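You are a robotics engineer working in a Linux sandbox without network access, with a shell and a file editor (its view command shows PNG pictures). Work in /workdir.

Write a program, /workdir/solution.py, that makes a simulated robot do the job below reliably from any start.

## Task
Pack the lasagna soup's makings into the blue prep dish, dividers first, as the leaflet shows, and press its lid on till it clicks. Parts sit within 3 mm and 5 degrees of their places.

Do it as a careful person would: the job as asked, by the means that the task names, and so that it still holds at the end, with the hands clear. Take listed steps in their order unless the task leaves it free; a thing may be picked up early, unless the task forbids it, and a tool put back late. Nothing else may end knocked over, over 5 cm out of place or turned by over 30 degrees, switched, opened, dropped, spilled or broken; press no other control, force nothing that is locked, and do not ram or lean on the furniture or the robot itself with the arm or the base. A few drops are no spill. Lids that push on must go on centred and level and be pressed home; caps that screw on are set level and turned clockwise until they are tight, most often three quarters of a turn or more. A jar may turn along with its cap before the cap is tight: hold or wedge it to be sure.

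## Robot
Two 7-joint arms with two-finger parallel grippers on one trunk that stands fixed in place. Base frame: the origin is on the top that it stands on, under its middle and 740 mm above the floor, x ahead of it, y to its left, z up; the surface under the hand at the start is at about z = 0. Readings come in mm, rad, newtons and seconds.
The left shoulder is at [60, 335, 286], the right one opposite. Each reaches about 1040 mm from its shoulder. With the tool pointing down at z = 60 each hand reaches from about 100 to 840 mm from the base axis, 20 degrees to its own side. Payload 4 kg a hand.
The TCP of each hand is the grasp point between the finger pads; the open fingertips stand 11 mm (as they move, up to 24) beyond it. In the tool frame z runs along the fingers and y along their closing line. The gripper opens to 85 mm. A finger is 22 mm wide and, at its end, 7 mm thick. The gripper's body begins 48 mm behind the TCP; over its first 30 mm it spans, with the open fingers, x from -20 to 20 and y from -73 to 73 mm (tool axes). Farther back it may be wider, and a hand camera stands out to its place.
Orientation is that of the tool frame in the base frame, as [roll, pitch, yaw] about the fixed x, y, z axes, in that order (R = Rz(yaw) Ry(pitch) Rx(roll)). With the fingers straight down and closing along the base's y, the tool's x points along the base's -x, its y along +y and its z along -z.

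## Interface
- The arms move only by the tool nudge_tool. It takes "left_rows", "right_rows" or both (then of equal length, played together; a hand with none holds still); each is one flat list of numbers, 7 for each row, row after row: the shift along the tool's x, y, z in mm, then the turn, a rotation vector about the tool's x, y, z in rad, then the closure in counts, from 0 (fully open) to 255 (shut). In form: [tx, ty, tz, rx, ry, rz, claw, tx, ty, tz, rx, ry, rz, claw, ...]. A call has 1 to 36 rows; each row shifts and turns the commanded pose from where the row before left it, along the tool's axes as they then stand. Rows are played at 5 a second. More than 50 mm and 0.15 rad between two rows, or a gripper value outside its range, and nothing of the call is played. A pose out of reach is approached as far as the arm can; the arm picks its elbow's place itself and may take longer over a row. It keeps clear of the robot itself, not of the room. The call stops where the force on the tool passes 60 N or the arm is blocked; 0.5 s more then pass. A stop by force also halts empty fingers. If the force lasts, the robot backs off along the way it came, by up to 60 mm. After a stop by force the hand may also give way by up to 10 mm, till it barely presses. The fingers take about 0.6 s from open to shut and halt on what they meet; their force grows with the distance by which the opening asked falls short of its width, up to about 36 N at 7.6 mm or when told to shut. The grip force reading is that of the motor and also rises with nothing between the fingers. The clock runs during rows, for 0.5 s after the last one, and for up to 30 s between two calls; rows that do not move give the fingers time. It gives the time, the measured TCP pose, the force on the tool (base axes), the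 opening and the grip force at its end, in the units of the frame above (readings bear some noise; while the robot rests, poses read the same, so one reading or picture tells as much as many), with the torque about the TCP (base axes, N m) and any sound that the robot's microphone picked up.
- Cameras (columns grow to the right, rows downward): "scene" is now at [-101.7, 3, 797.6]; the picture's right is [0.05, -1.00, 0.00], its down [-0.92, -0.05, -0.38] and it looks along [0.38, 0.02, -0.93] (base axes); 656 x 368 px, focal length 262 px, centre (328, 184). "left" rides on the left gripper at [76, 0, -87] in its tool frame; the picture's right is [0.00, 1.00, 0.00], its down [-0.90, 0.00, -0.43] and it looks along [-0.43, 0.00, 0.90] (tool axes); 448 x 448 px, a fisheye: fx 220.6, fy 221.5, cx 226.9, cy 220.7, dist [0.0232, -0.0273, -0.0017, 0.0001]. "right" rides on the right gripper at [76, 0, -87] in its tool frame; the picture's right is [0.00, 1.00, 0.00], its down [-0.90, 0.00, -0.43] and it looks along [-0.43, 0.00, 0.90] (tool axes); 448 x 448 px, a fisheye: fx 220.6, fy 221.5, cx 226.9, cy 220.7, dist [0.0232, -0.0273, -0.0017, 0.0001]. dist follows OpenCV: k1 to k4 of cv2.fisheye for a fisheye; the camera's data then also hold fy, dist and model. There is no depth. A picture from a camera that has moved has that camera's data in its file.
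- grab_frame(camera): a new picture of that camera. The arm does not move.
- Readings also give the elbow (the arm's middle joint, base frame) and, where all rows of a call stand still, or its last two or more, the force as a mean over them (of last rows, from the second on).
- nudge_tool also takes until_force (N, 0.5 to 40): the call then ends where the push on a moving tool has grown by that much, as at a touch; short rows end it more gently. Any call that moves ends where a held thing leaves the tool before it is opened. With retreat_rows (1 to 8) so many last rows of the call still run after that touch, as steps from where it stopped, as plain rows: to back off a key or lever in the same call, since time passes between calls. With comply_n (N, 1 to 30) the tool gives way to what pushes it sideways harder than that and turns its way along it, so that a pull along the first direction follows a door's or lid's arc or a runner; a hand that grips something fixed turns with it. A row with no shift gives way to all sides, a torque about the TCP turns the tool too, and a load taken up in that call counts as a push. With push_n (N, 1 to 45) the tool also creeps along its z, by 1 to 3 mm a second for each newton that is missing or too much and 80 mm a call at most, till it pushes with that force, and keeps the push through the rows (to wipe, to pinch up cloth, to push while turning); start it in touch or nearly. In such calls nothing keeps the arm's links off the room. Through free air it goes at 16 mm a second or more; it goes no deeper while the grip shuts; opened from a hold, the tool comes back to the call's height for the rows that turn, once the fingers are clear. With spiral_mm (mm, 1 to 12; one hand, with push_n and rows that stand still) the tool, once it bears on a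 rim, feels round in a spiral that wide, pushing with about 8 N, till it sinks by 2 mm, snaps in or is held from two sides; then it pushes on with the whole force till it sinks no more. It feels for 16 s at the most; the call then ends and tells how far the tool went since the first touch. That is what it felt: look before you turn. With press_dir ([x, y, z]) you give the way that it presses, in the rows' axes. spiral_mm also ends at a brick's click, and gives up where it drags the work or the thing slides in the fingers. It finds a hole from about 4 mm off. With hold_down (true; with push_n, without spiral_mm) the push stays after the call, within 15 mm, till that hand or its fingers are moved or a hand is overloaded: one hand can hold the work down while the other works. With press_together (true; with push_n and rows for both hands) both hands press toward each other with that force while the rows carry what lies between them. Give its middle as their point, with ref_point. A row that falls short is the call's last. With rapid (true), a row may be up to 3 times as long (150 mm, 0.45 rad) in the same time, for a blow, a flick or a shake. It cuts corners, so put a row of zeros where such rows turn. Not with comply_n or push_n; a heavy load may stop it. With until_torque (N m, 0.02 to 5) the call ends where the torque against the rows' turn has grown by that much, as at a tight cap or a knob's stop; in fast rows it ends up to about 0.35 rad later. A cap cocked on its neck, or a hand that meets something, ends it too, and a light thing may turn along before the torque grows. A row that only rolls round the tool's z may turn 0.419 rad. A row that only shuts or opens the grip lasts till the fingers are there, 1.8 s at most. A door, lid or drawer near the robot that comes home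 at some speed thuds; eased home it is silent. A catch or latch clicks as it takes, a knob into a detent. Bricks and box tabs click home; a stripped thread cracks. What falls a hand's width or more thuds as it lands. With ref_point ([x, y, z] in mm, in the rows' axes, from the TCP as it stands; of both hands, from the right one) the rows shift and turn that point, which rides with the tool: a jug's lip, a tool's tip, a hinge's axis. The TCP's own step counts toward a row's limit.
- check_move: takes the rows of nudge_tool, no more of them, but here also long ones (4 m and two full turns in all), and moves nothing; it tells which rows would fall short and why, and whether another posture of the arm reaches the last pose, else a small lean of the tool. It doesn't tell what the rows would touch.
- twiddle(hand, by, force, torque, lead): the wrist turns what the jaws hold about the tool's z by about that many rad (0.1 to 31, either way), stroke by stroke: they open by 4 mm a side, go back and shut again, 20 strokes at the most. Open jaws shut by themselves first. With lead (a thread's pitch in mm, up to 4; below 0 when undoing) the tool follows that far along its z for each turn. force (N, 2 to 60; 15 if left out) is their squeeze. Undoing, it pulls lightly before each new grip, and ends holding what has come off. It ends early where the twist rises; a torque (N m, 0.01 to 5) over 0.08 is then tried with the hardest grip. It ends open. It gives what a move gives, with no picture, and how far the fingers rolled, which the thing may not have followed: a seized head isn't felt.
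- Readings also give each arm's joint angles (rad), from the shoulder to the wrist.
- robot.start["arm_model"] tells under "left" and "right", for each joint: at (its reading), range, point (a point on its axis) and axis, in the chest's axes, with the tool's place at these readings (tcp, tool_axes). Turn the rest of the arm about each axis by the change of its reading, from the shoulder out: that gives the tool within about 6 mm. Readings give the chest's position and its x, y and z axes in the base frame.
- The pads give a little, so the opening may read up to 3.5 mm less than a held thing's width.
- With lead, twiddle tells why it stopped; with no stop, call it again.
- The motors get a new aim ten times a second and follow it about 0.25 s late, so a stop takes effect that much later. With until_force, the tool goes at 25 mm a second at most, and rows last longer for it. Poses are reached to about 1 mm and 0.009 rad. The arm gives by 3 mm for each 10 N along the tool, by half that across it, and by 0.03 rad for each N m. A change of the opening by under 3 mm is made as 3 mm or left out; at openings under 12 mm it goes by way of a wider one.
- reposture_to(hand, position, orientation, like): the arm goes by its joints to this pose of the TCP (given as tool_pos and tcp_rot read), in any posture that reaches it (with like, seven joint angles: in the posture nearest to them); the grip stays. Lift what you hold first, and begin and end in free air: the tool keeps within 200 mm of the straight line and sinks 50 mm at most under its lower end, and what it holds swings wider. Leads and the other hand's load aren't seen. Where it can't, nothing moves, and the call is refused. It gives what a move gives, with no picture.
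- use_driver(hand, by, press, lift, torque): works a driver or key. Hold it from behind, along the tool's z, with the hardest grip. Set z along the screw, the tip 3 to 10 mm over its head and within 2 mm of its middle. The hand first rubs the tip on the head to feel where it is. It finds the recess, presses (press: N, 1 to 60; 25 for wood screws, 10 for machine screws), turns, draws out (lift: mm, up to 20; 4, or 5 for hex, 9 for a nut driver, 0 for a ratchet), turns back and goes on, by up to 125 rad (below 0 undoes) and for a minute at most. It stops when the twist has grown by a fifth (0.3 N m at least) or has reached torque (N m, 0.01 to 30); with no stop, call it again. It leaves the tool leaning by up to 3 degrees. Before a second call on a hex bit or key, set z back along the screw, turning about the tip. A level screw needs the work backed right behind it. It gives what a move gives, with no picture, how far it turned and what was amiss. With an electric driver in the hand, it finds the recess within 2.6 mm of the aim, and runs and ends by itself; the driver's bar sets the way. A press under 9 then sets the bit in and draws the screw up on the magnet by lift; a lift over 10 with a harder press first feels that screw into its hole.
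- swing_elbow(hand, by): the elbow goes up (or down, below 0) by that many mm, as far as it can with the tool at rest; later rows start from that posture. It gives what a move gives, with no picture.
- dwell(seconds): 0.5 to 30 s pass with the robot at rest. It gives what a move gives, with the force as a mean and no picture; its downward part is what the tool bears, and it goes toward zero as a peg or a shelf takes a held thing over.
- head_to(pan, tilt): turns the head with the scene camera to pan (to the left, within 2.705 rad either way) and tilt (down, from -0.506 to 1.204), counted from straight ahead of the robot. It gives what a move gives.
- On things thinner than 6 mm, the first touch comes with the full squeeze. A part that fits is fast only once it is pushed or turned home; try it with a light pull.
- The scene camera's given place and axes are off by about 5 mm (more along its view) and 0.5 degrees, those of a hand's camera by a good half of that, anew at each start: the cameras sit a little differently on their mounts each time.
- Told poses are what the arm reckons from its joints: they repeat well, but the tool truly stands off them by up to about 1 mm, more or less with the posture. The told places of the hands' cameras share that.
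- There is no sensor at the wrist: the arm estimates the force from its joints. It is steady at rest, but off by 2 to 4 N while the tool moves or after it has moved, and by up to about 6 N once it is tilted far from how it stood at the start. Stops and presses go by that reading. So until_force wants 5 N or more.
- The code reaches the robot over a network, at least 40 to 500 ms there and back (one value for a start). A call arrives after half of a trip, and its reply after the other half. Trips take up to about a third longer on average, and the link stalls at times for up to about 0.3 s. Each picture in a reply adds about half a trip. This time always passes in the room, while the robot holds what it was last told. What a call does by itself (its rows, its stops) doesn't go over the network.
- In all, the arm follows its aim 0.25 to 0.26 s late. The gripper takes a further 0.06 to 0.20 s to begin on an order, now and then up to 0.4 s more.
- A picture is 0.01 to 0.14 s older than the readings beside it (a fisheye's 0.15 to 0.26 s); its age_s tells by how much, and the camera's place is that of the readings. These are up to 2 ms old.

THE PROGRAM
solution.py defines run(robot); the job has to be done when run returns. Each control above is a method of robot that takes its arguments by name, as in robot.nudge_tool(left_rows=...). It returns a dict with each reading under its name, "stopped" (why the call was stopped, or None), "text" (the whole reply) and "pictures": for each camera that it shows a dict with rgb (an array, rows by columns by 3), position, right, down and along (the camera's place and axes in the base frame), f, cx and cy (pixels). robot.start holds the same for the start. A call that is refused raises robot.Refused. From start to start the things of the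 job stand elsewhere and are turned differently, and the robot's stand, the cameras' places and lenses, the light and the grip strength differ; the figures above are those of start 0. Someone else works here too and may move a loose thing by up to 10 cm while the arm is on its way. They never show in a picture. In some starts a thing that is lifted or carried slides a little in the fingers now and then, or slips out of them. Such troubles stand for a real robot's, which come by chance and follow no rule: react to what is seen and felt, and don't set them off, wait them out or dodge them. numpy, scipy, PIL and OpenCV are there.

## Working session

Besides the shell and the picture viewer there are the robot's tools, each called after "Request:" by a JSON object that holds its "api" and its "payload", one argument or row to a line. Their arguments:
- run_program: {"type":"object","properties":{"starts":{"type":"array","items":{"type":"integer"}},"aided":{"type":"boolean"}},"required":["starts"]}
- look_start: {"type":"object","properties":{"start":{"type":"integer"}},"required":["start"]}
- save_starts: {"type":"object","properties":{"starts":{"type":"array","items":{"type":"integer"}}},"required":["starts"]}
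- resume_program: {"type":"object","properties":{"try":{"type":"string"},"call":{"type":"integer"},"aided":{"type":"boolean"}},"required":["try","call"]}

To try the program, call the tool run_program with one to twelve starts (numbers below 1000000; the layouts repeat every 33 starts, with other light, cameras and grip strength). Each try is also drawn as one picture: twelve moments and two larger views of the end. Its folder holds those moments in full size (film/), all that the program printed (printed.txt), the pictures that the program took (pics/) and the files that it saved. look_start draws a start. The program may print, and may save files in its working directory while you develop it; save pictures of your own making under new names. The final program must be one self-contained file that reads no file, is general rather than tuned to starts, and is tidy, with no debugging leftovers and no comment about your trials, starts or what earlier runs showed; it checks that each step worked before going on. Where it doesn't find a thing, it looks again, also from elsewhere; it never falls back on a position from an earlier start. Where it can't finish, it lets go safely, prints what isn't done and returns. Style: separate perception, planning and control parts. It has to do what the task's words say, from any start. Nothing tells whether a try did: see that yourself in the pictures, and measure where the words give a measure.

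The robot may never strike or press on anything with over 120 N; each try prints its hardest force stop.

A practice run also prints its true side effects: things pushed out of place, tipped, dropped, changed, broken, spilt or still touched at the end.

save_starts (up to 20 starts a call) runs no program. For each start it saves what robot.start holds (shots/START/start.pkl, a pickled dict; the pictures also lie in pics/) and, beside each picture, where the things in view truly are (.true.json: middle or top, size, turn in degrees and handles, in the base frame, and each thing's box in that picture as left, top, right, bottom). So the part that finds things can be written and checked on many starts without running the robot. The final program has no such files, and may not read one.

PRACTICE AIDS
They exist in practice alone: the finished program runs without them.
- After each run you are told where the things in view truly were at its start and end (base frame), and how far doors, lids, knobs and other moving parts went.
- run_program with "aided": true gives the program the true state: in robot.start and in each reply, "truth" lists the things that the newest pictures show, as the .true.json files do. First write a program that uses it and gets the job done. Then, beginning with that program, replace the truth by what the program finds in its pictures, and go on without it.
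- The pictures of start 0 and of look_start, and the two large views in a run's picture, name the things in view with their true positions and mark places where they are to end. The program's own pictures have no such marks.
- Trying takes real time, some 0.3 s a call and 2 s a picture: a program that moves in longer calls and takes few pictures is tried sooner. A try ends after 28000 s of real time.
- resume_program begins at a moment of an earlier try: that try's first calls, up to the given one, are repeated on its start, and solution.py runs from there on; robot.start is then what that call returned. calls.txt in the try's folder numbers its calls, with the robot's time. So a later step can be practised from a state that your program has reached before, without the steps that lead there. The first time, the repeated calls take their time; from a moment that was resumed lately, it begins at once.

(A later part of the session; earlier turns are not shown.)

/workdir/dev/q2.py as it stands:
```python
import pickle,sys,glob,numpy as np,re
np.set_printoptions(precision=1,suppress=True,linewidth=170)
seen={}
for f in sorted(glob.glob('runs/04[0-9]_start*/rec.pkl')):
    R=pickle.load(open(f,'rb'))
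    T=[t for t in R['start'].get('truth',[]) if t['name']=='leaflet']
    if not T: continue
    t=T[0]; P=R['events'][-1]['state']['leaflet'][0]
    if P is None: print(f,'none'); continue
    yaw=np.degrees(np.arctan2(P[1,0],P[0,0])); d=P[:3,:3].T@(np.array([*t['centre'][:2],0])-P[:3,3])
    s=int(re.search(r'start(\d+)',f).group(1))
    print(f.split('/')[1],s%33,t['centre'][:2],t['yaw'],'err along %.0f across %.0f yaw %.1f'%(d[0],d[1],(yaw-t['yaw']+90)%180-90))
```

```bash
cd /workdir; cat src/d_looks.py
```

```text
# ======================================================================================================
# Perception: what the things look like
# ======================================================================================================


def spread_along(half_x, half_y, radius, z, spacing):
    return resample(ring_points(half_x, half_y, radius, z), spacing)[0]


def circle(radius, z, count):
    angles = np.arange(count) * 2 * np.pi / count
    return np.column_stack([radius * np.cos(angles), radius * np.sin(angles), np.full(count, float(z))])


def on_sheet(across, up):
    """Points on the leaflet's page: `across` in mm from its middle, `up` from 0 at its foot to 1."""
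    return np.array([SHEET_FOOT + s * (SHEET_TOP - SHEET_FOOT) + X * u for u in across for s in up])


def divider_pattern(tint, half):
    along = np.linspace(4 - half, half - 4, 14)
    return [(tint, box_points(along, [0], (46, 34)), 0.8),
            (tint, box_points(along, (-7, 7), [48]), -0.3),
            (tint, box_points((-half - 12, -half - 6, half + 6, half + 12), [0], [46]), -0.2),
            ("wood", box_points((-36, -12, 12, 36), (14, 26, 38), [14]), 0.2)]


def tub_pattern(tint, rim):
    return [(tint, np.vstack([circle(8, 36, 5), circle(18, 38, 10)]), 0.75), (rim, circle(26, 42, 16), 0.25),
            (tint, circle(36, 42, 12), -0.6), ("wood", circle(12, 38, 6), -0.3)]


PATTERNS = {
    "leaflet": [("print", on_sheet((-165, -135, -65, -35, 35, 65, 135, 165), (0.44, 0.72)), 0.35),
                ("print", on_sheet((-115, -85, 75, 105, 135), (0.12, 0.2)), 0.35),
                ("paper", on_sheet((-190, -170, -25, 20, 185), (0.05, 0.14, 0.23)), 0.2),
                ("paper", on_sheet((130, 160, 190), [0.95]), 0.1),
                ("print", on_sheet((-190, -170, -25, 20, 185), (0.05, 0.14, 0.23)), -0.3),
                ("paper", np.vstack([on_sheet((-225, 225), (0.05, 0.15, 0.25)),
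                                     on_sheet((-180, -90, 0, 90, 180), [-0.05])]), -0.2)],
    "dish": [("blue", spread_along(106, 76, 5, RIM - 2, 18), 0.8), ("blue", spread_along(104, 74, 5, 10, 35), 0.2),
             ("blue", spread_along(117, 87, 10, RIM, 18), -0.8)],
    "holder": [("stripe", box_points(np.linspace(-70, 70, 12), [-SLOT], (52, 40)), 0.5),
               ("wood", box_points((-43, -22, 0, 22, 43), (-36, -10, 0, 10, 36), [20]), 0.4),
               ("white", box_points(np.linspace(-100, 100, 14), [SLOT], [52]), 0.2),
               ("wood", spread_along(88, 55, 9, 20, 20), -0.4),
               ("wood", box_points((-70, -60, 60, 70), (0, SLOT), [30]), -0.2)],
    "long": divider_pattern("line", 104.5),
    "short": divider_pattern("stripe", 74.5),
    "sausage": [("brown", box_points(np.linspace(-46, 46, 9), (-7, 0, 7), [16]), 1.0),
                ("brown", spread_along(61, 19, 19, 14, 12), -0.7),
                ("orange", box_points((-40, 0, 40), [0], [20]), -0.1)],
    "noodles": [("yellow", box_points((-50, -37, -24, 24, 37, 50), (-18, 0, 18), [26]), 0.7),
                ("red", box_points((-7, 7), (-18, 0, 18), [26]), 0.3),
                ("yellow", spread_along(66, 34, 9, 26, 15), -0.5)],
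    "onion": tub_pattern("straw", "line"),
    "spinach": tub_pattern("green", "green"),
    "lid": [("line", spread_along(113, 83, 3, 8, 14), 0.7),
            ("ice", np.vstack([circle(4, 33, 3), circle(11, 32, 6)]), 0.3),
            ("line", spread_along(98, 68, 3, 8, 25), -0.25), ("line", spread_along(128, 98, 9, 8, 30), -0.25),
            ("ice", circle(32, 33, 8), -0.15)]}


def blueness(rgb):
    return rgb @ np.float32([-1, 0, 1])


def warmth(rgb):
    return rgb @ np.float32([1, 0, -1])


def faint_red(rgb):
    return 3 * np.arcsinh(rgb @ np.float32([1, 0, -0.4]) / 3)


def greenness(rgb):
    return rgb @ np.float32([-0.5, 1, -0.5])


def ruddiness(rgb):
    return -greenness(rgb)


def whiteness(rgb):
    return rgb.min(-1)


def iciness(rgb):
    return rgb.mean(-1) + 2 * np.minimum(blueness(rgb), 20)


def darkness(rgb):
    return -brightness(rgb)


def ball_points(centre, radius):
    return np.vstack([circle(radius * np.cos(a), radius * np.sin(a), 24) for a in np.linspace(-1.5, 1.5, 13)]) + centre


def rounded_rim(angle):
    """The loop on the dish's rim that lies this far round its rounding."""
    inset = 2.5 - 2.5 * np.cos(angle)
    return ring_points(109.7 - inset, 79.7 - inset, 6 - inset, RIM - 2.5 + 2.5 * np.sin(angle))


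DISH_HULL = np.vstack([ring_points(109, 79, 6, 0), *map(rounded_rim, np.linspace(0, np.pi / 2, 5))])
NOODLE_HULL = box_points((-56.5, 56.5), (-24.6, 24.6), (1.5, 24.1))
TUB_HULL = np.vstack([circle(23, 0, 48), circle(27.5, 42, 48)])
LID_HULL = np.vstack([ring_points(114.5, 84.5, 1, z) for z in (0, SKIRT)])


@cache
def sausage_hull(radius):
    return np.vstack([ball_points((way * (54.2 - radius), 0, 14), radius) for way in (-1, 1)])


def contour(hull, eye, spacing, cue, least, weight=1.0):
    return Stroke(*resample(silhouette(hull, eye), spacing), cue, least, weight)


def rim(points, eye, spacing, cue, least, weight=1.0):
    """A stroke along a level, counter-clockwise loop."""
    return Stroke(*resample(points if eye[2] > points[0, 2] else points[::-1], spacing), cue, least, weight)


def kept(stroke, which):
    return replace(stroke, points=stroke.points[which], directions=stroke.directions[which])


def dish_outline(eye):
    """The rim's outer edge against the table, and its inner edge on the sides whose outer wall is in sight."""
    outer = contour(DISH_HULL, eye, 3, blueness, 6)
    inner = rim(ring_points(105.2, 75.2, 2, RIM - 1.5)[::-1], eye, 3, brightness, 0.08, 0.5)
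    facing = (np.cross(Z, inner.directions) * (eye - inner.points)).sum(1) > 8
    return [kept(outer, outer.points[:, 2] > RIM - 4), kept(inner, facing)]


def divider_outline(half, cue, least, notched):
    def across(x, z, way):
        return Stroke(box_points([x], (-0.5, 0, 0.5), [z]), np.tile(way * Y, (3, 1)), cue, least, 3.0)

    def outline(eye):
        if abs(eye[1]) > 0.3 * (eye[2] - 48):
            return [contour(box_points((-half, half), (-2, 2), (0, 48)), eye, 2.5, cue, least)]
        sides = [Stroke(*resample(np.array([(-half, -2, 48), (half, -2, 48)]) * [way, way, 1], 2.0, False), cue, least)
                 for way in (-1, 1)]
        ends = [across(way * half, 4 if way * eye[0] > half and abs(eye[1]) < 4 else 48, way) for way in (-1, 1)]
        way = np.sign(CROSSING - eye[0])
        return sides + ends + [across(CROSSING - way * 4.5, 48, way)] * notched
    return outline


def noodle_outline(eye):
    band = [np.array([(way * 13.8, -way * 20, 25), (way * 13.8, way * 20, 25)]) for way in (-1, 1)]
    return [replace(contour(NOODLE_HULL, eye, 2, warmth, 10), slack=1.0)] \
        + [Stroke(*resample(line, 2, False), ruddiness, 8) for line in band]


def shaded_sausage_outline(eye):
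    """In the dish its flanks are nearly black, and only its ends show their colour."""
    flanks = replace(contour(sausage_hull(14.7), eye, 1.5, faint_red, 1.4), slack=1.0)
    ends = replace(contour(sausage_hull(12.5), eye, 1.5, warmth, 7, 1.5), slack=1.0)
    return [kept(flanks, np.abs(flanks.points[:, 0]) < 44), kept(ends, np.abs(ends.points[:, 0]) >= 44)]


def tub_rim(eye, height=42, cue=whiteness):
    return [rim(circle(27.5, height, 48), eye, 2, cue, 8), rim(circle(25.5, height, 48)[::-1], eye, 2, cue, 8)]


def lid_outline(eye):
    return [contour(LID_HULL, eye, 3, iciness, 8), rim(circle(16.5, 32, 40), eye, 2, iciness, 8, 0.6)]


OUTLINES = {
    "leaflet": lambda eye: [contour(on_sheet((-210, 210), (0, 1)), eye, 5, whiteness, 8)],
    "dish": dish_outline,
    "long": divider_outline(103.9, whiteness, 8, True),
    "short": divider_outline(73.9, warmth, 7, False),
    "sausage": lambda eye: [contour(sausage_hull(13.5), eye, 1.5, warmth, 7)],
    "noodles": noodle_outline,
    "onion": tub_rim,
    "spinach": lambda eye: [contour(TUB_HULL, eye, 2, greenness, 5)],
    "lid": lid_outline}

IN_DISH_OUTLINES = {
    **OUTLINES,
    "sausage": shaded_sausage_outline,
    "spinach": lambda eye: tub_rim(eye, 41, lambda rgb: rgb[..., 1])}
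IN_DISH_BIAS = {"sausage": 0.5}  # how much farther along the dish a shape seems to lie than it does


def attitudes(rolls, pitches):
    return [pose_of(rotvec=Y * pitch) @ pose_of(rotvec=X * roll) for roll in rolls for pitch in pitches]


def tub_bulk(tint):
    return [(tint, np.vstack([circle(14, z, 6) for z in (8, 21, 34)]), 1.0)]


def divider_bulk(tint, half):
    return [(tint, box_points(np.linspace(5 - half, half - 5, 12), [0], (7, 24, 41)), 1.0)]


def loose_onion_outline(eye):
    return [contour(TUB_HULL, eye, 2, whiteness, 6)] + (tub_rim(eye)[1:] if eye[2] > 90 else [])


QUARTER = np.linspace(0, np.pi / 2, 4)
ATTITUDES = {  # how a thing that has fallen may lie; the first few are the ways on a bare table
    "long": attitudes(QUARTER[[3, 0, 1, 2]], [0]) + attitudes(QUARTER, (-0.2, 0.2)),
    "short": attitudes(QUARTER[[3, 0, 1, 2]], [0]) + attitudes(QUARTER, (-0.3, 0.3)),
    "sausage": attitudes([0], (0, 0.6, 0.3, 0.9, 1.25)),
    "noodles": attitudes(QUARTER[[0, 3, 1, 2]], [0]) + attitudes(QUARTER, (-0.45, 0.45)),
    "onion": attitudes([0], (0, 1.46, np.pi, 0.5, 1.0, 2.0, 2.6)),
    "spinach": attitudes([0], (0, 1.46, np.pi, 0.5, 1.0, 2.0, 2.6)),
    "lid": attitudes([0], (0, 0.15, 0.3)) + attitudes((0.18, 0.36), (0, -0.18, 0.18))}
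LIFTS = (3.0, 18.0, 36.0, 54.0)  # how high its lowest point may be
BULKS = {  # the tints inside of a thing
    "long": divider_bulk("white", 104),
    "short": divider_bulk("orange", 74),
    "sausage": [("brown", box_points(np.linspace(-46, 46, 9), (-7, 0, 7), [14]), 1.0)],
    "noodles": [("yellow", box_points((-50, -38, -26, 26, 38, 50), (-18, 0, 18), (7, 19)), 0.8),
                ("red", box_points([0], (-18, 0, 18), (7, 19)), 0.2)],
    "onion": tub_bulk("pale straw"),
    "spinach": tub_bulk("green")}
LOOSE_OUTLINES = {**OUTLINES, "onion": loose_onion_outline, "noodles": lambda eye: noodle_outline(eye)[:1]}


def loose_pattern(thing, attitude):
    """A pattern for a thing in some attitude: its tints inside of it, and the main one nowhere in a ring around it."""
    if thing.shape not in BULKS:
        return [(tint, moved(attitude, points), weight) for tint, points, weight in PATTERNS[thing.shape]]
    ring, directions = resample(silhouette(moved(attitude, thing.corners), 2000 * Z), max(thing.size) / 10)
    return [(tint, moved(attitude, points), weight) for tint, points, weight in BULKS[thing.shape]] \
        + [(BULKS[thing.shape][0][0], ring + 9 * unit(np.cross(directions, Z)), -0.8)]
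```

```bash
cd /workdir; sed -i "s/t=T\[0\]; P=R\['events'\]\[-1\]/t=T[0]\n    if 'state' not in R['events'][-1]: continue\n    P=R['events'][-1]/" dev/q2.py; python dev/q2.py; ls shots | wc -l; ls dev
```

```text
041_start34 1 [680.0, -62.0] -91.0 err along 11 across 14 yaw -0.3
041_start35 2 [671.0, 101.0] -81.0 err along -1 across -6 yaw 0.1
041_start36 3 [673.0, 30.0] -82.0 err along -15 across -9 yaw -0.2
041_start38 5 [679.0, -98.0] -80.0 err along -1 across -14 yaw -0.6
041_start39 6 [673.0, 47.0] -88.0 err along 2 across 3 yaw -1.3
041_start40 7 [703.0, -23.0] -90.0 err along 4 across -5 yaw 0.0
042_start41 8 [615.0, -83.0] -83.0 err along 2 across -6 yaw -0.3
042_start42 9 [679.0, 79.0] -90.0 err along 12 across 2 yaw 0.2
042_start44 11 [627.0, -49.0] -92.0 err along 6 across -16 yaw 0.4
042_start46 13 [668.0, -67.0] -91.0 err along 8 across -13 yaw 0.1
042_start47 14 [632.0, 81.0] -89.0 err along 3 across -9 yaw -0.7
042_start48 15 [625.0, 142.0] -94.0 err along 12 across -9 yaw 0.7
043_start39 6 [673.0, 47.0] -88.0 err along 2 across 3 yaw -1.3
043_start42 9 [679.0, 79.0] -90.0 err along 12 across 2 yaw 0.1
043_start44 11 [627.0, -49.0] -92.0 err along 6 across -16 yaw 0.4
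043_start46 13 [668.0, -67.0] -91.0 err along 8 across -13 yaw 0.0
044_start165 0 [700.0, 17.0] -94.0 err along 5 across -12 yaw -0.5
044_start49 16 [603.0, 92.0] -89.0 err along -5 across -7 yaw 0.3
044_start50 17 [693.0, 153.0] -93.0 err along 0 across -11 yaw -0.2
044_start52 19 [655.0, -41.0] -89.0 err along -3 across -5 yaw -0.8
044_start53 20 [688.0, -11.0] -86.0 err along -8 across 2 yaw -0.9
044_start54 21 [645.0, -93.0] -91.0 err along -3 across 6 yaw -0.3
044_start55 22 [660.0, 68.0] -85.0 err along 0 across -16 yaw 0.0
044_start56 23 [671.0, 41.0] -94.0 err along 4 across -6 yaw 0.9
044_start57 24 [658.0, -3.0] -92.0 err along -3 across -9 yaw -0.3
044_start58 25 [697.0, -160.0] -88.0 err along 3 across -13 yaw -0.9
044_start63 30 [697.0, 92.0] -89.0 err along -1 across -15 yaw -0.0
045_start39 6 [673.0, 47.0] -88.0 err along 1 across 3 yaw -1.6
045_start42 9 [679.0, 79.0] -90.0 err along 12 across 2 yaw 0.2
045_start59 26 [647.0, 127.0] -88.0 err along 6 across 1 yaw 0.3
045_start60 27 [636.0, 2.0] -85.0 err along 6 across 0 yaw -0.1
045_start61 28 [711.0, 45.0] -89.0 err along -3 across -3 yaw 0.6
045_start62 29 [688.0, 43.0] -83.0 err along 10 across -20 yaw -0.4
047_start200 2 [671.0, 100.0] -81.0 err along 0 across -9 yaw 0.1
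048_start300 3 [673.0, 30.0] -82.0 err along -5 across -9 yaw -0.1
048_start301 4 [657.0, 73.0] -91.0 err along -8 across -13 yaw 0.1
048_start302 5 [679.0, -98.0] -80.0 err along 0 across -9 yaw -0.1
048_start303 6 [673.0, 47.0] -88.0 err along -3 across -12 yaw -0.8
048_start304 7 [703.0, -23.0] -90.0 err along -5 across -1 yaw 0.1
048_start305 8 [615.0, -83.0] -83.0 err along -1 across -3 yaw -0.3
048_start306 9 [679.0, 79.0] -90.0 err along -5 across -11 yaw -0.4
048_start307 10 [663.0, -291.0] 179.0 err along 22 across -22 yaw 1.9
048_start308 11 [627.0, -49.0] -92.0 err along -9 across -23 yaw 0.5
048_start309 12 [614.0, 3.0] -93.0 err along -2 across -2 yaw -0.1
048_start310 13 [668.0, -67.0] -91.0 err along 8 across 0 yaw 0.3
33
bright.py
cal006.pkl
col.py
cue.py
cue2.py
data.py
dishcal.py
drags.py
drop.py
dropstat.py
ds.py
ed.py
endchk.py
explore_base.py
fcal.py
final_v1.py
fing.py
goon.py
gripmask.pkl
land.py
lay.py
leaf.py
leaf2.py
leafmean.npy
lf.py
lf2.py
lm.py
loc.py
m2.py
mall.py
md.py
meas.py
mk.sh
mks.sh
plantest.py
pre.py
pv.py
q1.py
q2.py
rec.py
s1.py
s10.py
s11.py
s12.py
s13.py
s14.py
s15.py
s16.py
s17.py
s18.py
s2.py
s3.py
s4.py
s5.py
s6.py
s7.py
s8.py
s9.py
see.py
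slides.py
slips.py
st.py
st2.py
state.py
stub.py
t1.py
t50.py
tidy1.py
tk.py
tl.py
trace.py
v1.py
v2.py
v3.py
v4.py
v5.py
v6.py
v7.py
x1.py
x10.py
x11.py
x12.py
x13.py
x14.py
x15.py
x16.py
x17.py
x18.py
x19.py
x2.py
x20.py
x21.py
x3.py
x4.py
x5.py
x6.py
x7.py
x8.py
x9.py
xlib.py
```

```bash
cd /workdir; cat dev/ds.py; cat dev/bright.py; cat dev/st2.py; sed -n 1,310p src/c_camera.py
```

```text
from s9 import *
from s13 import runs
def replay(pre,kinds,shapes=None):
    """yield run,event,pic,eyes,kit,thing,view,load with the kit as it stood at the picture"""
    for run in runs(pre):
        R=rec(run); b=B(run); kit=Kit(); eyes=None; by={t.name:t for t in kit.things}
        for e in R['events']:
            t=by.get(e['name'])
            if t is None or e['kind'] not in kinds or (shapes and t.shape not in shapes): continue
            if eyes is None: eyes=Eyes(b,kit,R['start']['pictures'])
            p=R['pics'][e['pic']]; b.readings=p['readings']
            for n,(pose,packed) in p['kit'].items(): by[n].pose,by[n].packed=pose,packed
            for f in R['events']:
                if f is e: break
                if f['pic']==e['pic'] and f['kind']=='follow' and f['name']=='prep dish': kit.note(kit.dish,f['pose'])
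            load=p['load'] and NS(part=by[p['load'][0]],hand=p['load'][1],grip=p['load'][2])
            yield run,e,p,eyes,kit,t,eyes.view(p['camera'],getpic(p)),load
def true_near(p,t,ref):
    tr=truths(p['truth'],t)
    if not tr: return None,None
    q,T=min(tr,key=lambda x:apart(x[0],ref)[0]); return t.nearest_alike(q,ref),T
"""usage: bright.py level runprefixes ; replays perception with pictures scaled to a median level"""
from ds import *
import ds, multiprocessing as mp, collections
level=float(sys.argv[1])
def job(run):
    R=rec(run); b=B(run); kit=Kit(); by={t.name:t for t in kit.things}; out=[]
    med=np.median([np.median(getpic(p)['rgb'][60:260,100:350,1]) for p in R['pics'][1:] if p['camera']!='scene'])
    g=level/med if level else 1.0
    def scaled(pic): pic=dict(pic); pic['rgb']=np.clip(pic['rgb']*g+.5,0,255).astype(np.uint8); return pic
    eyes=Eyes(b,kit,{k:scaled(v) for k,v in R['start']['pictures'].items()}); done=set()
    for e in R['events']:
        t=by.get(e['name'])
        if t is None or e['kind'] in('locate','search') or (e['kind'],e['name'],e['pic']) in done: continue
        done.add((e['kind'],e['name'],e['pic']))
        p=R['pics'][e['pic']]; b.readings=p['readings']
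        for n,(pose,packed) in p['kit'].items(): by[n].pose,by[n].packed=pose,packed; by[n].lost=e['state'][n][2] and n!=t.name
        for f in R['events']:
            if f is e: break
            if f['pic']==e['pic'] and f['kind']=='follow' and f['result']: kit.note(by[f['name']],f['pose'])
        load=p['load'] and NS(part=by[p['load'][0]],hand=p['load'][1],grip=p['load'][2])
        v=eyes.view(p['camera'],scaled(getpic(p))); k=e['kind']; ref=e['result']
        if t.pose is None: continue
        if k=='follow': r=t.pose if eyes.follow(t,v,load) else None; r=None if r is None else t.pose; ref=e['pose'] if ref else None
        elif k=='orient':
            if t.period!=FULL_TURN or t is kit.dish and e['pic']>4: continue
            t.sided=False; r=eyes.orient(t,v); r=t.pose if r else None; ref=e['pose'] if ref else None
        elif k=='measure': r=eyes.measure(t,v,e['args'][0])
        elif k=='measure_in_dish': r=eyes.measure_in_dish(t,v)
        elif k=='measure_grip': r=eyes.measure_grip(t,v,e['args'][0])
        if ref is None: st='both none' if r is None else 'gained'
        elif r is None: st='LOST'
        else:
            d,a=apart(r if k in('measure_grip','orient') else t.nearest_alike(r,ref),ref); st='ok' if d<1.2 and (a<.04 or not t.period) else 'OFF'
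        out.append((k,t.shape,st,run[9:]+':'+str(e['pic'])+(f' {(inverse(ref)@r)[:3,3].round(1)} {np.degrees(a):.0f}' if st=='OFF' else '')))
    return out
if __name__=='__main__':
    rs=[r for pre in sys.argv[2:] for r in runs(pre)]
    with mp.Pool(4) as P: res=sum(P.map(job,rs,1),[])
    T=collections.defaultdict(list)
    for k,s,st,w in res: T[k,s].append((st,w))
    for key,v in sorted(T.items()):
        c=collections.Counter(s for s,_ in v)
        if c['ok']<len(v): print(*key,dict(c),[w for s,w in v if s in('LOST','OFF')][:5])
from st import *
import time
def tell(kit,part,P):
    for clasp in CLASPS[part.shape]:
        g,c=loose_grips(part,clasp); picks=part.pose@g; s=P.stands(backed_off(picks,110),picks,c,HANDS,clasp.balls,[part])
        b=clasp.balls; best=(-99,None)
        for p in picks:
            cen=moved(p,b[:,:3]); r=np.min([x.gaps(cen)-b[:,3] for t in kit.known([part]) for x in t.bodies()],0); best=max(best,(r.min().round(1),int(r.argmin())))
        print('   clasp',clasp.width,clasp.opening,len(g),'stands',len(s),'room',best)
for run,k in [(a.split(':')[0],int(a.split(':')[1])) for a in sys.argv[1:]]:
    kit,part,P=state(run,k); print(run,k,part.name,(part.pose@part.middle)[:3,3],kit.in_dish(part),np.degrees(tilt_of(part.pose)).round()); tell(kit,part,P)
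    t0=time.time(); r=P.roomier(part); d=r[:3,3]-at_height(part.pose@part.middle,0)[:3,3]; print('  ->',d,'%.1fs'%(time.time()-t0)); part.pose=shifted(part.pose,d); print(kit.in_dish(part)); tell(kit,part,P)

# ======================================================================================================
# Perception: pictures and their tints
# ======================================================================================================

FISHEYE_FIELD = 1.02  # how far from the axis a fisheye's picture is usable
TABLE = np.array([[-120.0, -680.0], [860.0, 680.0]])  # the part of the top on which things are looked for


def ramp(value, zero, one):
    return np.clip((value - zero) / (one - zero), 0, 1)


def sample(image, uv, outside=None):
    """An image's values at pixel places, of any shape."""
    flat = uv.reshape(-1, 2).astype(np.float32)
    rows = np.pad(flat, ((0, -len(flat) % 512 + 512), (0, 0))).reshape(-1, 512, 2)
    border = cv2.BORDER_REPLICATE if outside is None else cv2.BORDER_CONSTANT
    out = cv2.remap(image, rows, None, cv2.INTER_LINEAR, borderMode=border, borderValue=outside or 0)
    return out.reshape(-1, *image.shape[2:])[:len(flat)].reshape(uv.shape[:-1] + image.shape[2:])


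def redness(rgb):
    return np.log((rgb[..., 0] + 6) / (rgb[..., 1] + 6))


def yellowness(rgb):
    return np.log((rgb[..., 1] + 6) / (rgb[..., 2] + 6))


def brightness(rgb):
    return np.log(rgb.mean(-1) + 6)


class View:
    """A picture with its camera's pose (x right, y down). Colours are scaled so that the table's grey is 128."""

    def __init__(self, picture, pose=None, robot_parts=(), tool=None):
        self.rgb = np.asarray(picture["rgb"], np.float32)
        self.focal = np.array([picture["f"], picture.get("fy", picture["f"])], float)
        self.centre = np.array([picture["cx"], picture["cy"]], float)
        self.bend = np.array([*picture["dist"][::-1], 1.0]) if picture.get("model") == "fisheye" else None
        axes = np.column_stack([picture[key] for key in ("right", "down", "along")])
        self.pose = pose_of(picture["position"], rotvec_of(axes)) if pose is None else pose
        self.tool, self.tints = tool, {}
        self.glare = ramp(cv2.GaussianBlur(self.rgb[..., 0], (0, 0), 0.6), 235, 250)
        self.blank = cv2.erode(ramp(self.rgb.min(-1), 235, 250), np.ones((7, 7), np.uint8))

        height, width = self.rgb.shape[:2]
        self.coarse = np.dstack(np.meshgrid(np.arange(1.0, width, 3), np.arange(1.0, height, 3)))
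        rays = self.rays(self.coarse)
        self.ground = self.eye + rays * self.eye[2] / np.maximum(-rays[..., 2:], 0.05)
        usable = ~self.covered(robot_parts, 1.0)
        if self.bend is not None:
            usable &= np.linalg.norm((self.coarse - self.centre) / self.focal, axis=-1) < FISHEYE_FIELD
        usable[[0, -1]] = usable[:, [0, -1]] = False
        self.usable = usable
        self.rgb *= 128 / self.grey()

    @property
    def eye(self):
        return self.pose[:3, 3]

    def project(self, points):
        local = moved(inverse(self.pose), points)
        if self.bend is None:
            return self.centre + self.focal * local[..., :2] / np.maximum(local[..., 2:], 1.0)
        off = np.maximum(np.hypot(local[..., :1], local[..., 1:2]), 1e-9)
        angle = np.minimum(np.arctan2(off, local[..., 2:]), 1.5)
        return self.centre + self.focal * local[..., :2] * (angle * np.polyval(self.bend, angle ** 2) / off)

    def rays(self, uv):
        flat = (uv - self.centre) / self.focal
        depth = np.ones_like(flat[..., :1])
        if self.bend is not None:
            bent = angle = np.clip(np.linalg.norm(flat, axis=-1, keepdims=True), 1e-9, 1.3)
            for _ in range(4):
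                angle = bent / np.polyval(self.bend, angle ** 2)
            depth = bent / np.tan(angle)
        return unit(np.concatenate([flat, depth], -1)) @ self.pose[:3, :3].T

    def covered(self, bodies, margin):
        """On the coarse grid of pixels, where any of the bodies is in front of the table."""
        out = np.zeros(self.ground.shape[:2], bool)
        for body in bodies:
            out |= body.hides(self.eye, self.ground, margin)
        return out

    def grey(self):
        """The table's colour: the commonest of the dull ones."""
        on_table = ((self.ground[..., :2] > TABLE[0]) & (self.ground[..., :2] < TABLE[1])).all(-1)
        colours = sample(cv2.blur(self.rgb, (3, 3)), self.coarse[self.usable & (on_table | (on_table.mean() < 0.1))])
        tone, middle = np.column_stack([redness(colours), yellowness(colours)]), np.zeros(2)
        for radius in (0.35, 0.2, 0.1, 0.06):
            distance = np.linalg.norm(tone - middle, axis=1)
            dull = distance <= max(radius, np.percentile(distance, 10))
            middle = np.median(tone[dull], 0)
        return np.maximum(np.median(colours[dull], 0), 10)

    def sees(self, points, blockers=(), margin=1.5):
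        """Which of the points lie in the picture, hidden neither by the robot, nor by a blocker, nor by white glare."""
        uv = self.project(points)
        seen = (sample(self.usable.astype(np.float32), (uv - 1) / 3, 0.0) > 0.9) & (sample(self.blank, uv) < 0.5)
        for body in blockers:
            seen[seen] = ~body.hides(self.eye, points[seen], margin)
        return seen

    def pixels(self, length):
        """About how many pixels a length on the table takes, as an odd number."""
        return int(length * self.focal[0] / (1.1 * max(self.eye[2] - 30, 60))) // 2 * 2 + 1

    def tint(self, name):
        """For each pixel, from 0 to 1, how much it looks like the named stuff."""
        if name not in self.tints:
            self.tints[name] = TINTS[name](self).astype(np.float32)
        return self.tints[name]

    @cached_property
    def tone(self):
        """Hue (degrees), saturation, and brightness against the table."""
        smooth = cv2.GaussianBlur(self.rgb, (0, 0), 0.6)
        red, yellow = redness(smooth), yellowness(smooth)
        return np.degrees(np.arctan2(yellow, red)), np.hypot(red, yellow), brightness(smooth) - np.log(134)

    def morphed(self, image, operation, size):
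        return cv2.morphologyEx(image, operation, np.ones((max(self.pixels(size), 3),) * 2, np.uint8))

    def coloured(self, hue, width, dull, vivid):
        """Patches of a hue. Where glare takes the red to its limit, the hue drifts towards yellow."""
        drift = wrap(self.tone[0] - hue, 360)
        drift -= np.clip(drift, 0, 22 * self.glare)
        return ramp(np.abs(drift), 1.6 * width, width) * ramp(self.tone[1], dull, vivid)

    def pale(self, size, faint, clear):
        """Colourless patches, narrower than `size`, that are lighter than what lies around them."""
        light = np.log(cv2.GaussianBlur(self.rgb, (0, 0), 0.6).min(-1) + 6)
        lighter = ramp(self.morphed(light, cv2.MORPH_TOPHAT, size), faint, clear)
        return lighter * ramp(self.tone[1], 0.4, 0.25) * ramp(self.tone[2], -0.7, -0.3)


TINTS = {
    "blue": lambda view: view.coloured(-133, 25, 0.08, 0.22),
    "orange": lambda view: view.coloured(48, 14, 0.45, 0.65),
    "stripe": lambda view: np.maximum(view.tint("orange"), view.coloured(46, 16, 0.2, 0.35) * ramp(
        view.morphed(redness(cv2.blur(view.rgb, (3, 3))), cv2.MORPH_TOPHAT, 16), 0.04, 0.12)),
    "wood": lambda view: view.coloured(52, 18, 0.15, 0.28),
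    "brown": lambda view: view.morphed(
        view.coloured(38, 20, 0.15, 0.35) * ramp(view.tone[2], 0.15, -0.1), cv2.MORPH_CLOSE, 8),
    "yellow": lambda view: view.coloured(72, 10, 0.25, 0.45),
    "red": lambda view: view.coloured(2, 16, 0.3, 0.55),
    "straw": lambda view: view.coloured(84, 22, 0.06, 0.16),
    "green": lambda view: view.coloured(133, 22, 0.1, 0.3),
    "ice": lambda view: (
        view.coloured(-155, 35, 0.03, 0.08) * ramp(view.tone[1], 0.35, 0.22) * ramp(view.tone[2], -0.5, -0.1)),
    "line": lambda view: view.pale(16, 0.03, 0.18),
    "white": lambda view: view.pale(90, 0.08, 0.25) * ramp(view.tone[2], -0.05, 0.15),
    "pale straw": lambda view: np.maximum(view.tint("white"), view.tint("straw")),
    "paper": lambda view: ramp(view.tone[1], 0.16, 0.08) * ramp(view.tone[2], -0.15, 0.2),
    "print": lambda view: ramp(view.morphed(view.tone[2], cv2.MORPH_BLACKHAT, 150), 0.15, 0.45)}

# ======================================================================================================
# Perception: matching patterns of tints
# ======================================================================================================

UNSEEN = 0.3  # what a probe reads where the picture tells nothing


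def reading(view, tint, blur, hidden):
    """A tint, smoothed over `blur` mm, and neutral where the robot or a hidden patch is."""
    image, side = view.tint(tint), view.pixels(blur)
    if tint == "line":
        image = cv2.dilate(image, np.ones((side, side), np.uint8))
    shown = cv2.resize((view.usable & ~hidden).astype(np.float32), None, fx=3, fy=3)
    shown = cv2.copyMakeBorder(shown, 0, 3, 0, 3, cv2.BORDER_CONSTANT)[:image.shape[0], :image.shape[1]]
    return UNSEEN + (cv2.blur(image, (side, side)) - UNSEEN) * shown


def scan(views, pattern, turns, area, step, hidden, count=4):
    """Slide a pattern, as (tint, points, weight) groups, over an area of the table in each of the turns (poses).

    `hidden` masks a part of each view. Gives the best few (score, pose) that lie apart from each other.
    """
    pad = int(max(np.linalg.norm(points, axis=1).max() for _, points, _ in pattern) / step) + 2
    xs, ys = (np.arange(low - pad * step, high + pad * step, step) for low, high in area.T)
    plane = np.dstack(np.meshgrid(xs, ys, 0.0, indexing="ij"))
    rows, columns = len(xs) - 2 * pad, len(ys) - 2 * pad
    images = cache(lambda tint: [reading(view, tint, step, mask) for view, mask in zip(views, hidden)])
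    places = cache(lambda z: [view.project(plane + Z * z).astype(np.float32) for view in views])
    layer = cache(lambda tint, z: np.mean([sample(image, uv, UNSEEN) for image, uv in zip(images(tint), places(z))], 0))

    best, which = np.full((rows, columns), -9, np.float32), np.zeros((rows, columns), int)
    for k, turn in enumerate(turns):
        score = np.zeros((rows, columns), np.float32)
        for tint, points, weight in pattern:
            total = np.zeros((rows, columns), np.float32)
            for x, y, z in np.rint(moved(turn, points) / step).astype(int):
                total += layer(tint, z * step)[pad + x:pad + x + rows, pad + y:pad + y + columns]
            score += total * (weight / len(points))
        which[score > best] = k
        best = np.maximum(best, score)
    peaks = np.argwhere(best == ndimage.maximum_filter(best, int(24 / step) | 1))
    peaks = peaks[np.argsort(-best[tuple(peaks.T)])[:count]]
    return [(float(best[i, k]), shifted(turns[which[i, k]], plane[pad + i, pad + k])) for i, k in peaks]


# ======================================================================================================
# Perception: fitting outlines to edges
# ======================================================================================================


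def resample(line, spacing, closed=True):
    """Evenly spaced points along a polyline, and its direction at each."""
    nodes = np.vstack([line, line[:1]]) if closed else np.asarray(line, float)
    steps = np.diff(nodes, axis=0)
    ends = np.concatenate([[0], np.cumsum(np.linalg.norm(steps, axis=1))])
    count = max(int(ends[-1] / spacing), 1)
    s = (np.arange(count) + 0.5) * ends[-1] / count
    k = np.clip(np.searchsorted(ends, s) - 1, 0, len(steps) - 1)
    return nodes[k] + unit(steps[k]) * (s - ends[k])[:, None], unit(steps[k])


def silhouette(points, eye):
    """The outline of a convex body, counter-clockwise as the eye sees it."""
    rays = unit(points - eye)
    back = -unit(rays.mean(0))
    right = unit(np.cross(np.eye(3)[np.abs(back).argmin()], back))
    flat = rays @ np.column_stack([right, np.cross(back, right)]) / np.maximum(-rays @ back, 0.05)[:, None]
    return points[ConvexHull(flat).vertices]


@dataclass
class Stroke:
    """Points of a model's outline with its direction. From its left to its right the cue falls by `least` or more."""
    points: np.ndarray
    directions: np.ndarray
    cue: callable
    least: float
    weight: float = 1.0
    slack: float = 0.5  # how far, in mm, the real edge may stray from it


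def find_edges(view, pose, stroke, reach):
    """Search across a stroke, by `reach` pixels. Gives the pixels found, the normals there, and how sure each is."""
    uv = view.project(moved(pose, stroke.points))
    along = unit(view.project(moved(pose, stroke.points + 0.5 * stroke.directions)) - uv)
    normals = np.column_stack([-along[:, 1], along[:, 0]])
    step = 0.5
    offsets = np.arange(-reach - 4, reach + 4.01, step)
    grid = uv[:, None, None] + offsets[:, None, None] * normals[:, None, None] \
        + np.array([-1.0, 0.0, 1.0])[:, None] * along[:, None, None]
    profile = stroke.cue(sample(view.rgb, grid).mean(2))
    fall, slope = (-ndimage.gaussian_filter1d(profile, blur / step, axis=1, order=1) * 2.5 / step
                   for blur in (1.0, 0.7))
    nearness = (np.abs(offsets) <= reach) * (1 - 0.35 * (offsets / (reach + 1)) ** 2)
    merit = np.minimum(fall, 3 * stroke.least + 0.3 * fall) * nearness
    rows, k = np.arange(len(uv)), np.clip(merit.argmax(1), 8, len(offsets) - 9)
    strength = fall[rows, k] / stroke.least
    window = k[:, None] + np.arange(-3, 4)
    k = window[rows, slope[rows[:, None], window].argmax(1)]
    before, peak, after = slope[rows, k - 1], slope[rows, k], slope[rows, k + 1]
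    fine = np.clip(0.5 * (before - after) / np.minimum(before - 2 * peak + after, -1e-6), -1, 1)
    return uv + (offsets[k] + fine * step)[:, None] * normals, normals, np.clip(strength - 0.5, 0, 1) * (strength > 1)


@dataclass
class Fit:
    pose: np.ndarray
    support: float  # the share of the outline in sight that lies on edges
    seen: float  # the share of the outline that is in sight


def fit_outline(views, outline, start, spread, reaches, blockers=(), pivot=np.zeros(3)):
    """Shift and turn a model, in its own axes and by about `spread`, till its outline lies on the pictures' edges.

    outline(eye) gives the model's strokes for an eye in the model's frame; the model turns about its point `pivot`.
    """
    spread, params = np.array(spread, float) + 1e-6, np.zeros(6)

    def place(p):
        return start @ pose_of(pivot + p[:3], p[3:]) @ pose_of(-pivot)

    def misses(p):
        return np.concatenate([((view.project(moved(place(p), points)) - found) * normals).sum(1)
                               for view, points, found, normals, *_ in edges])

    for reach in reaches:
        edges, whole = [], 0.0
        for view in views:
            for stroke in outline(moved(inverse(place(params)), view.eye)):
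                seen = view.sees(moved(place(params), stroke.points), blockers)
                whole += stroke.weight * len(seen)
                if seen.any():
                    part = replace(stroke, points=stroke.points[seen], directions=stroke.directions[seen])
                    found, normals, sure = find_edges(view, place(params), part, reach)
                    distances = np.linalg.norm(moved(place(params), part.points) - view.eye, axis=1)
                    bloom = sample(view.glare, found - 1.5 * normals)  # a glaring patch looks wider than it is
                    slack = np.maximum(stroke.slack * view.focal[0] / distances, 1.2) + bloom
                    edges.append((view, part.points, found, normals, sure, np.full(seen.sum(), stroke.weight), slack))
        if not edges:
            return Fit(start, 0.0, 0.0)
        sure, weights, slack = (np.concatenate([edge[k] for edge in edges]) for k in (4, 5, 6))
        for scale in (reach, reach / 2, reach / 3, reach / 3):
            miss = misses(params)
            jac = np.column_stack([(misses(params + d) - miss) / d.sum() if size > 1e-5 else 0 * miss
                                   for d, size in zip(np.diag(spread * 1e-3), spread)])
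            w = sure * weights / (1 + (miss / scale) ** 2) ** 2
            normal = jac.T @ (w[:, None] * jac) + np.diag(spread ** -2.0)
            params -= np.linalg.solve(normal, jac.T @ (w * miss) + params / spread ** 2)
    support = np.average((np.abs(misses(params)) < slack) & (sure > 0), weights=weights)
    return Fit(place(params), float(support), weights.sum() / whole)
```

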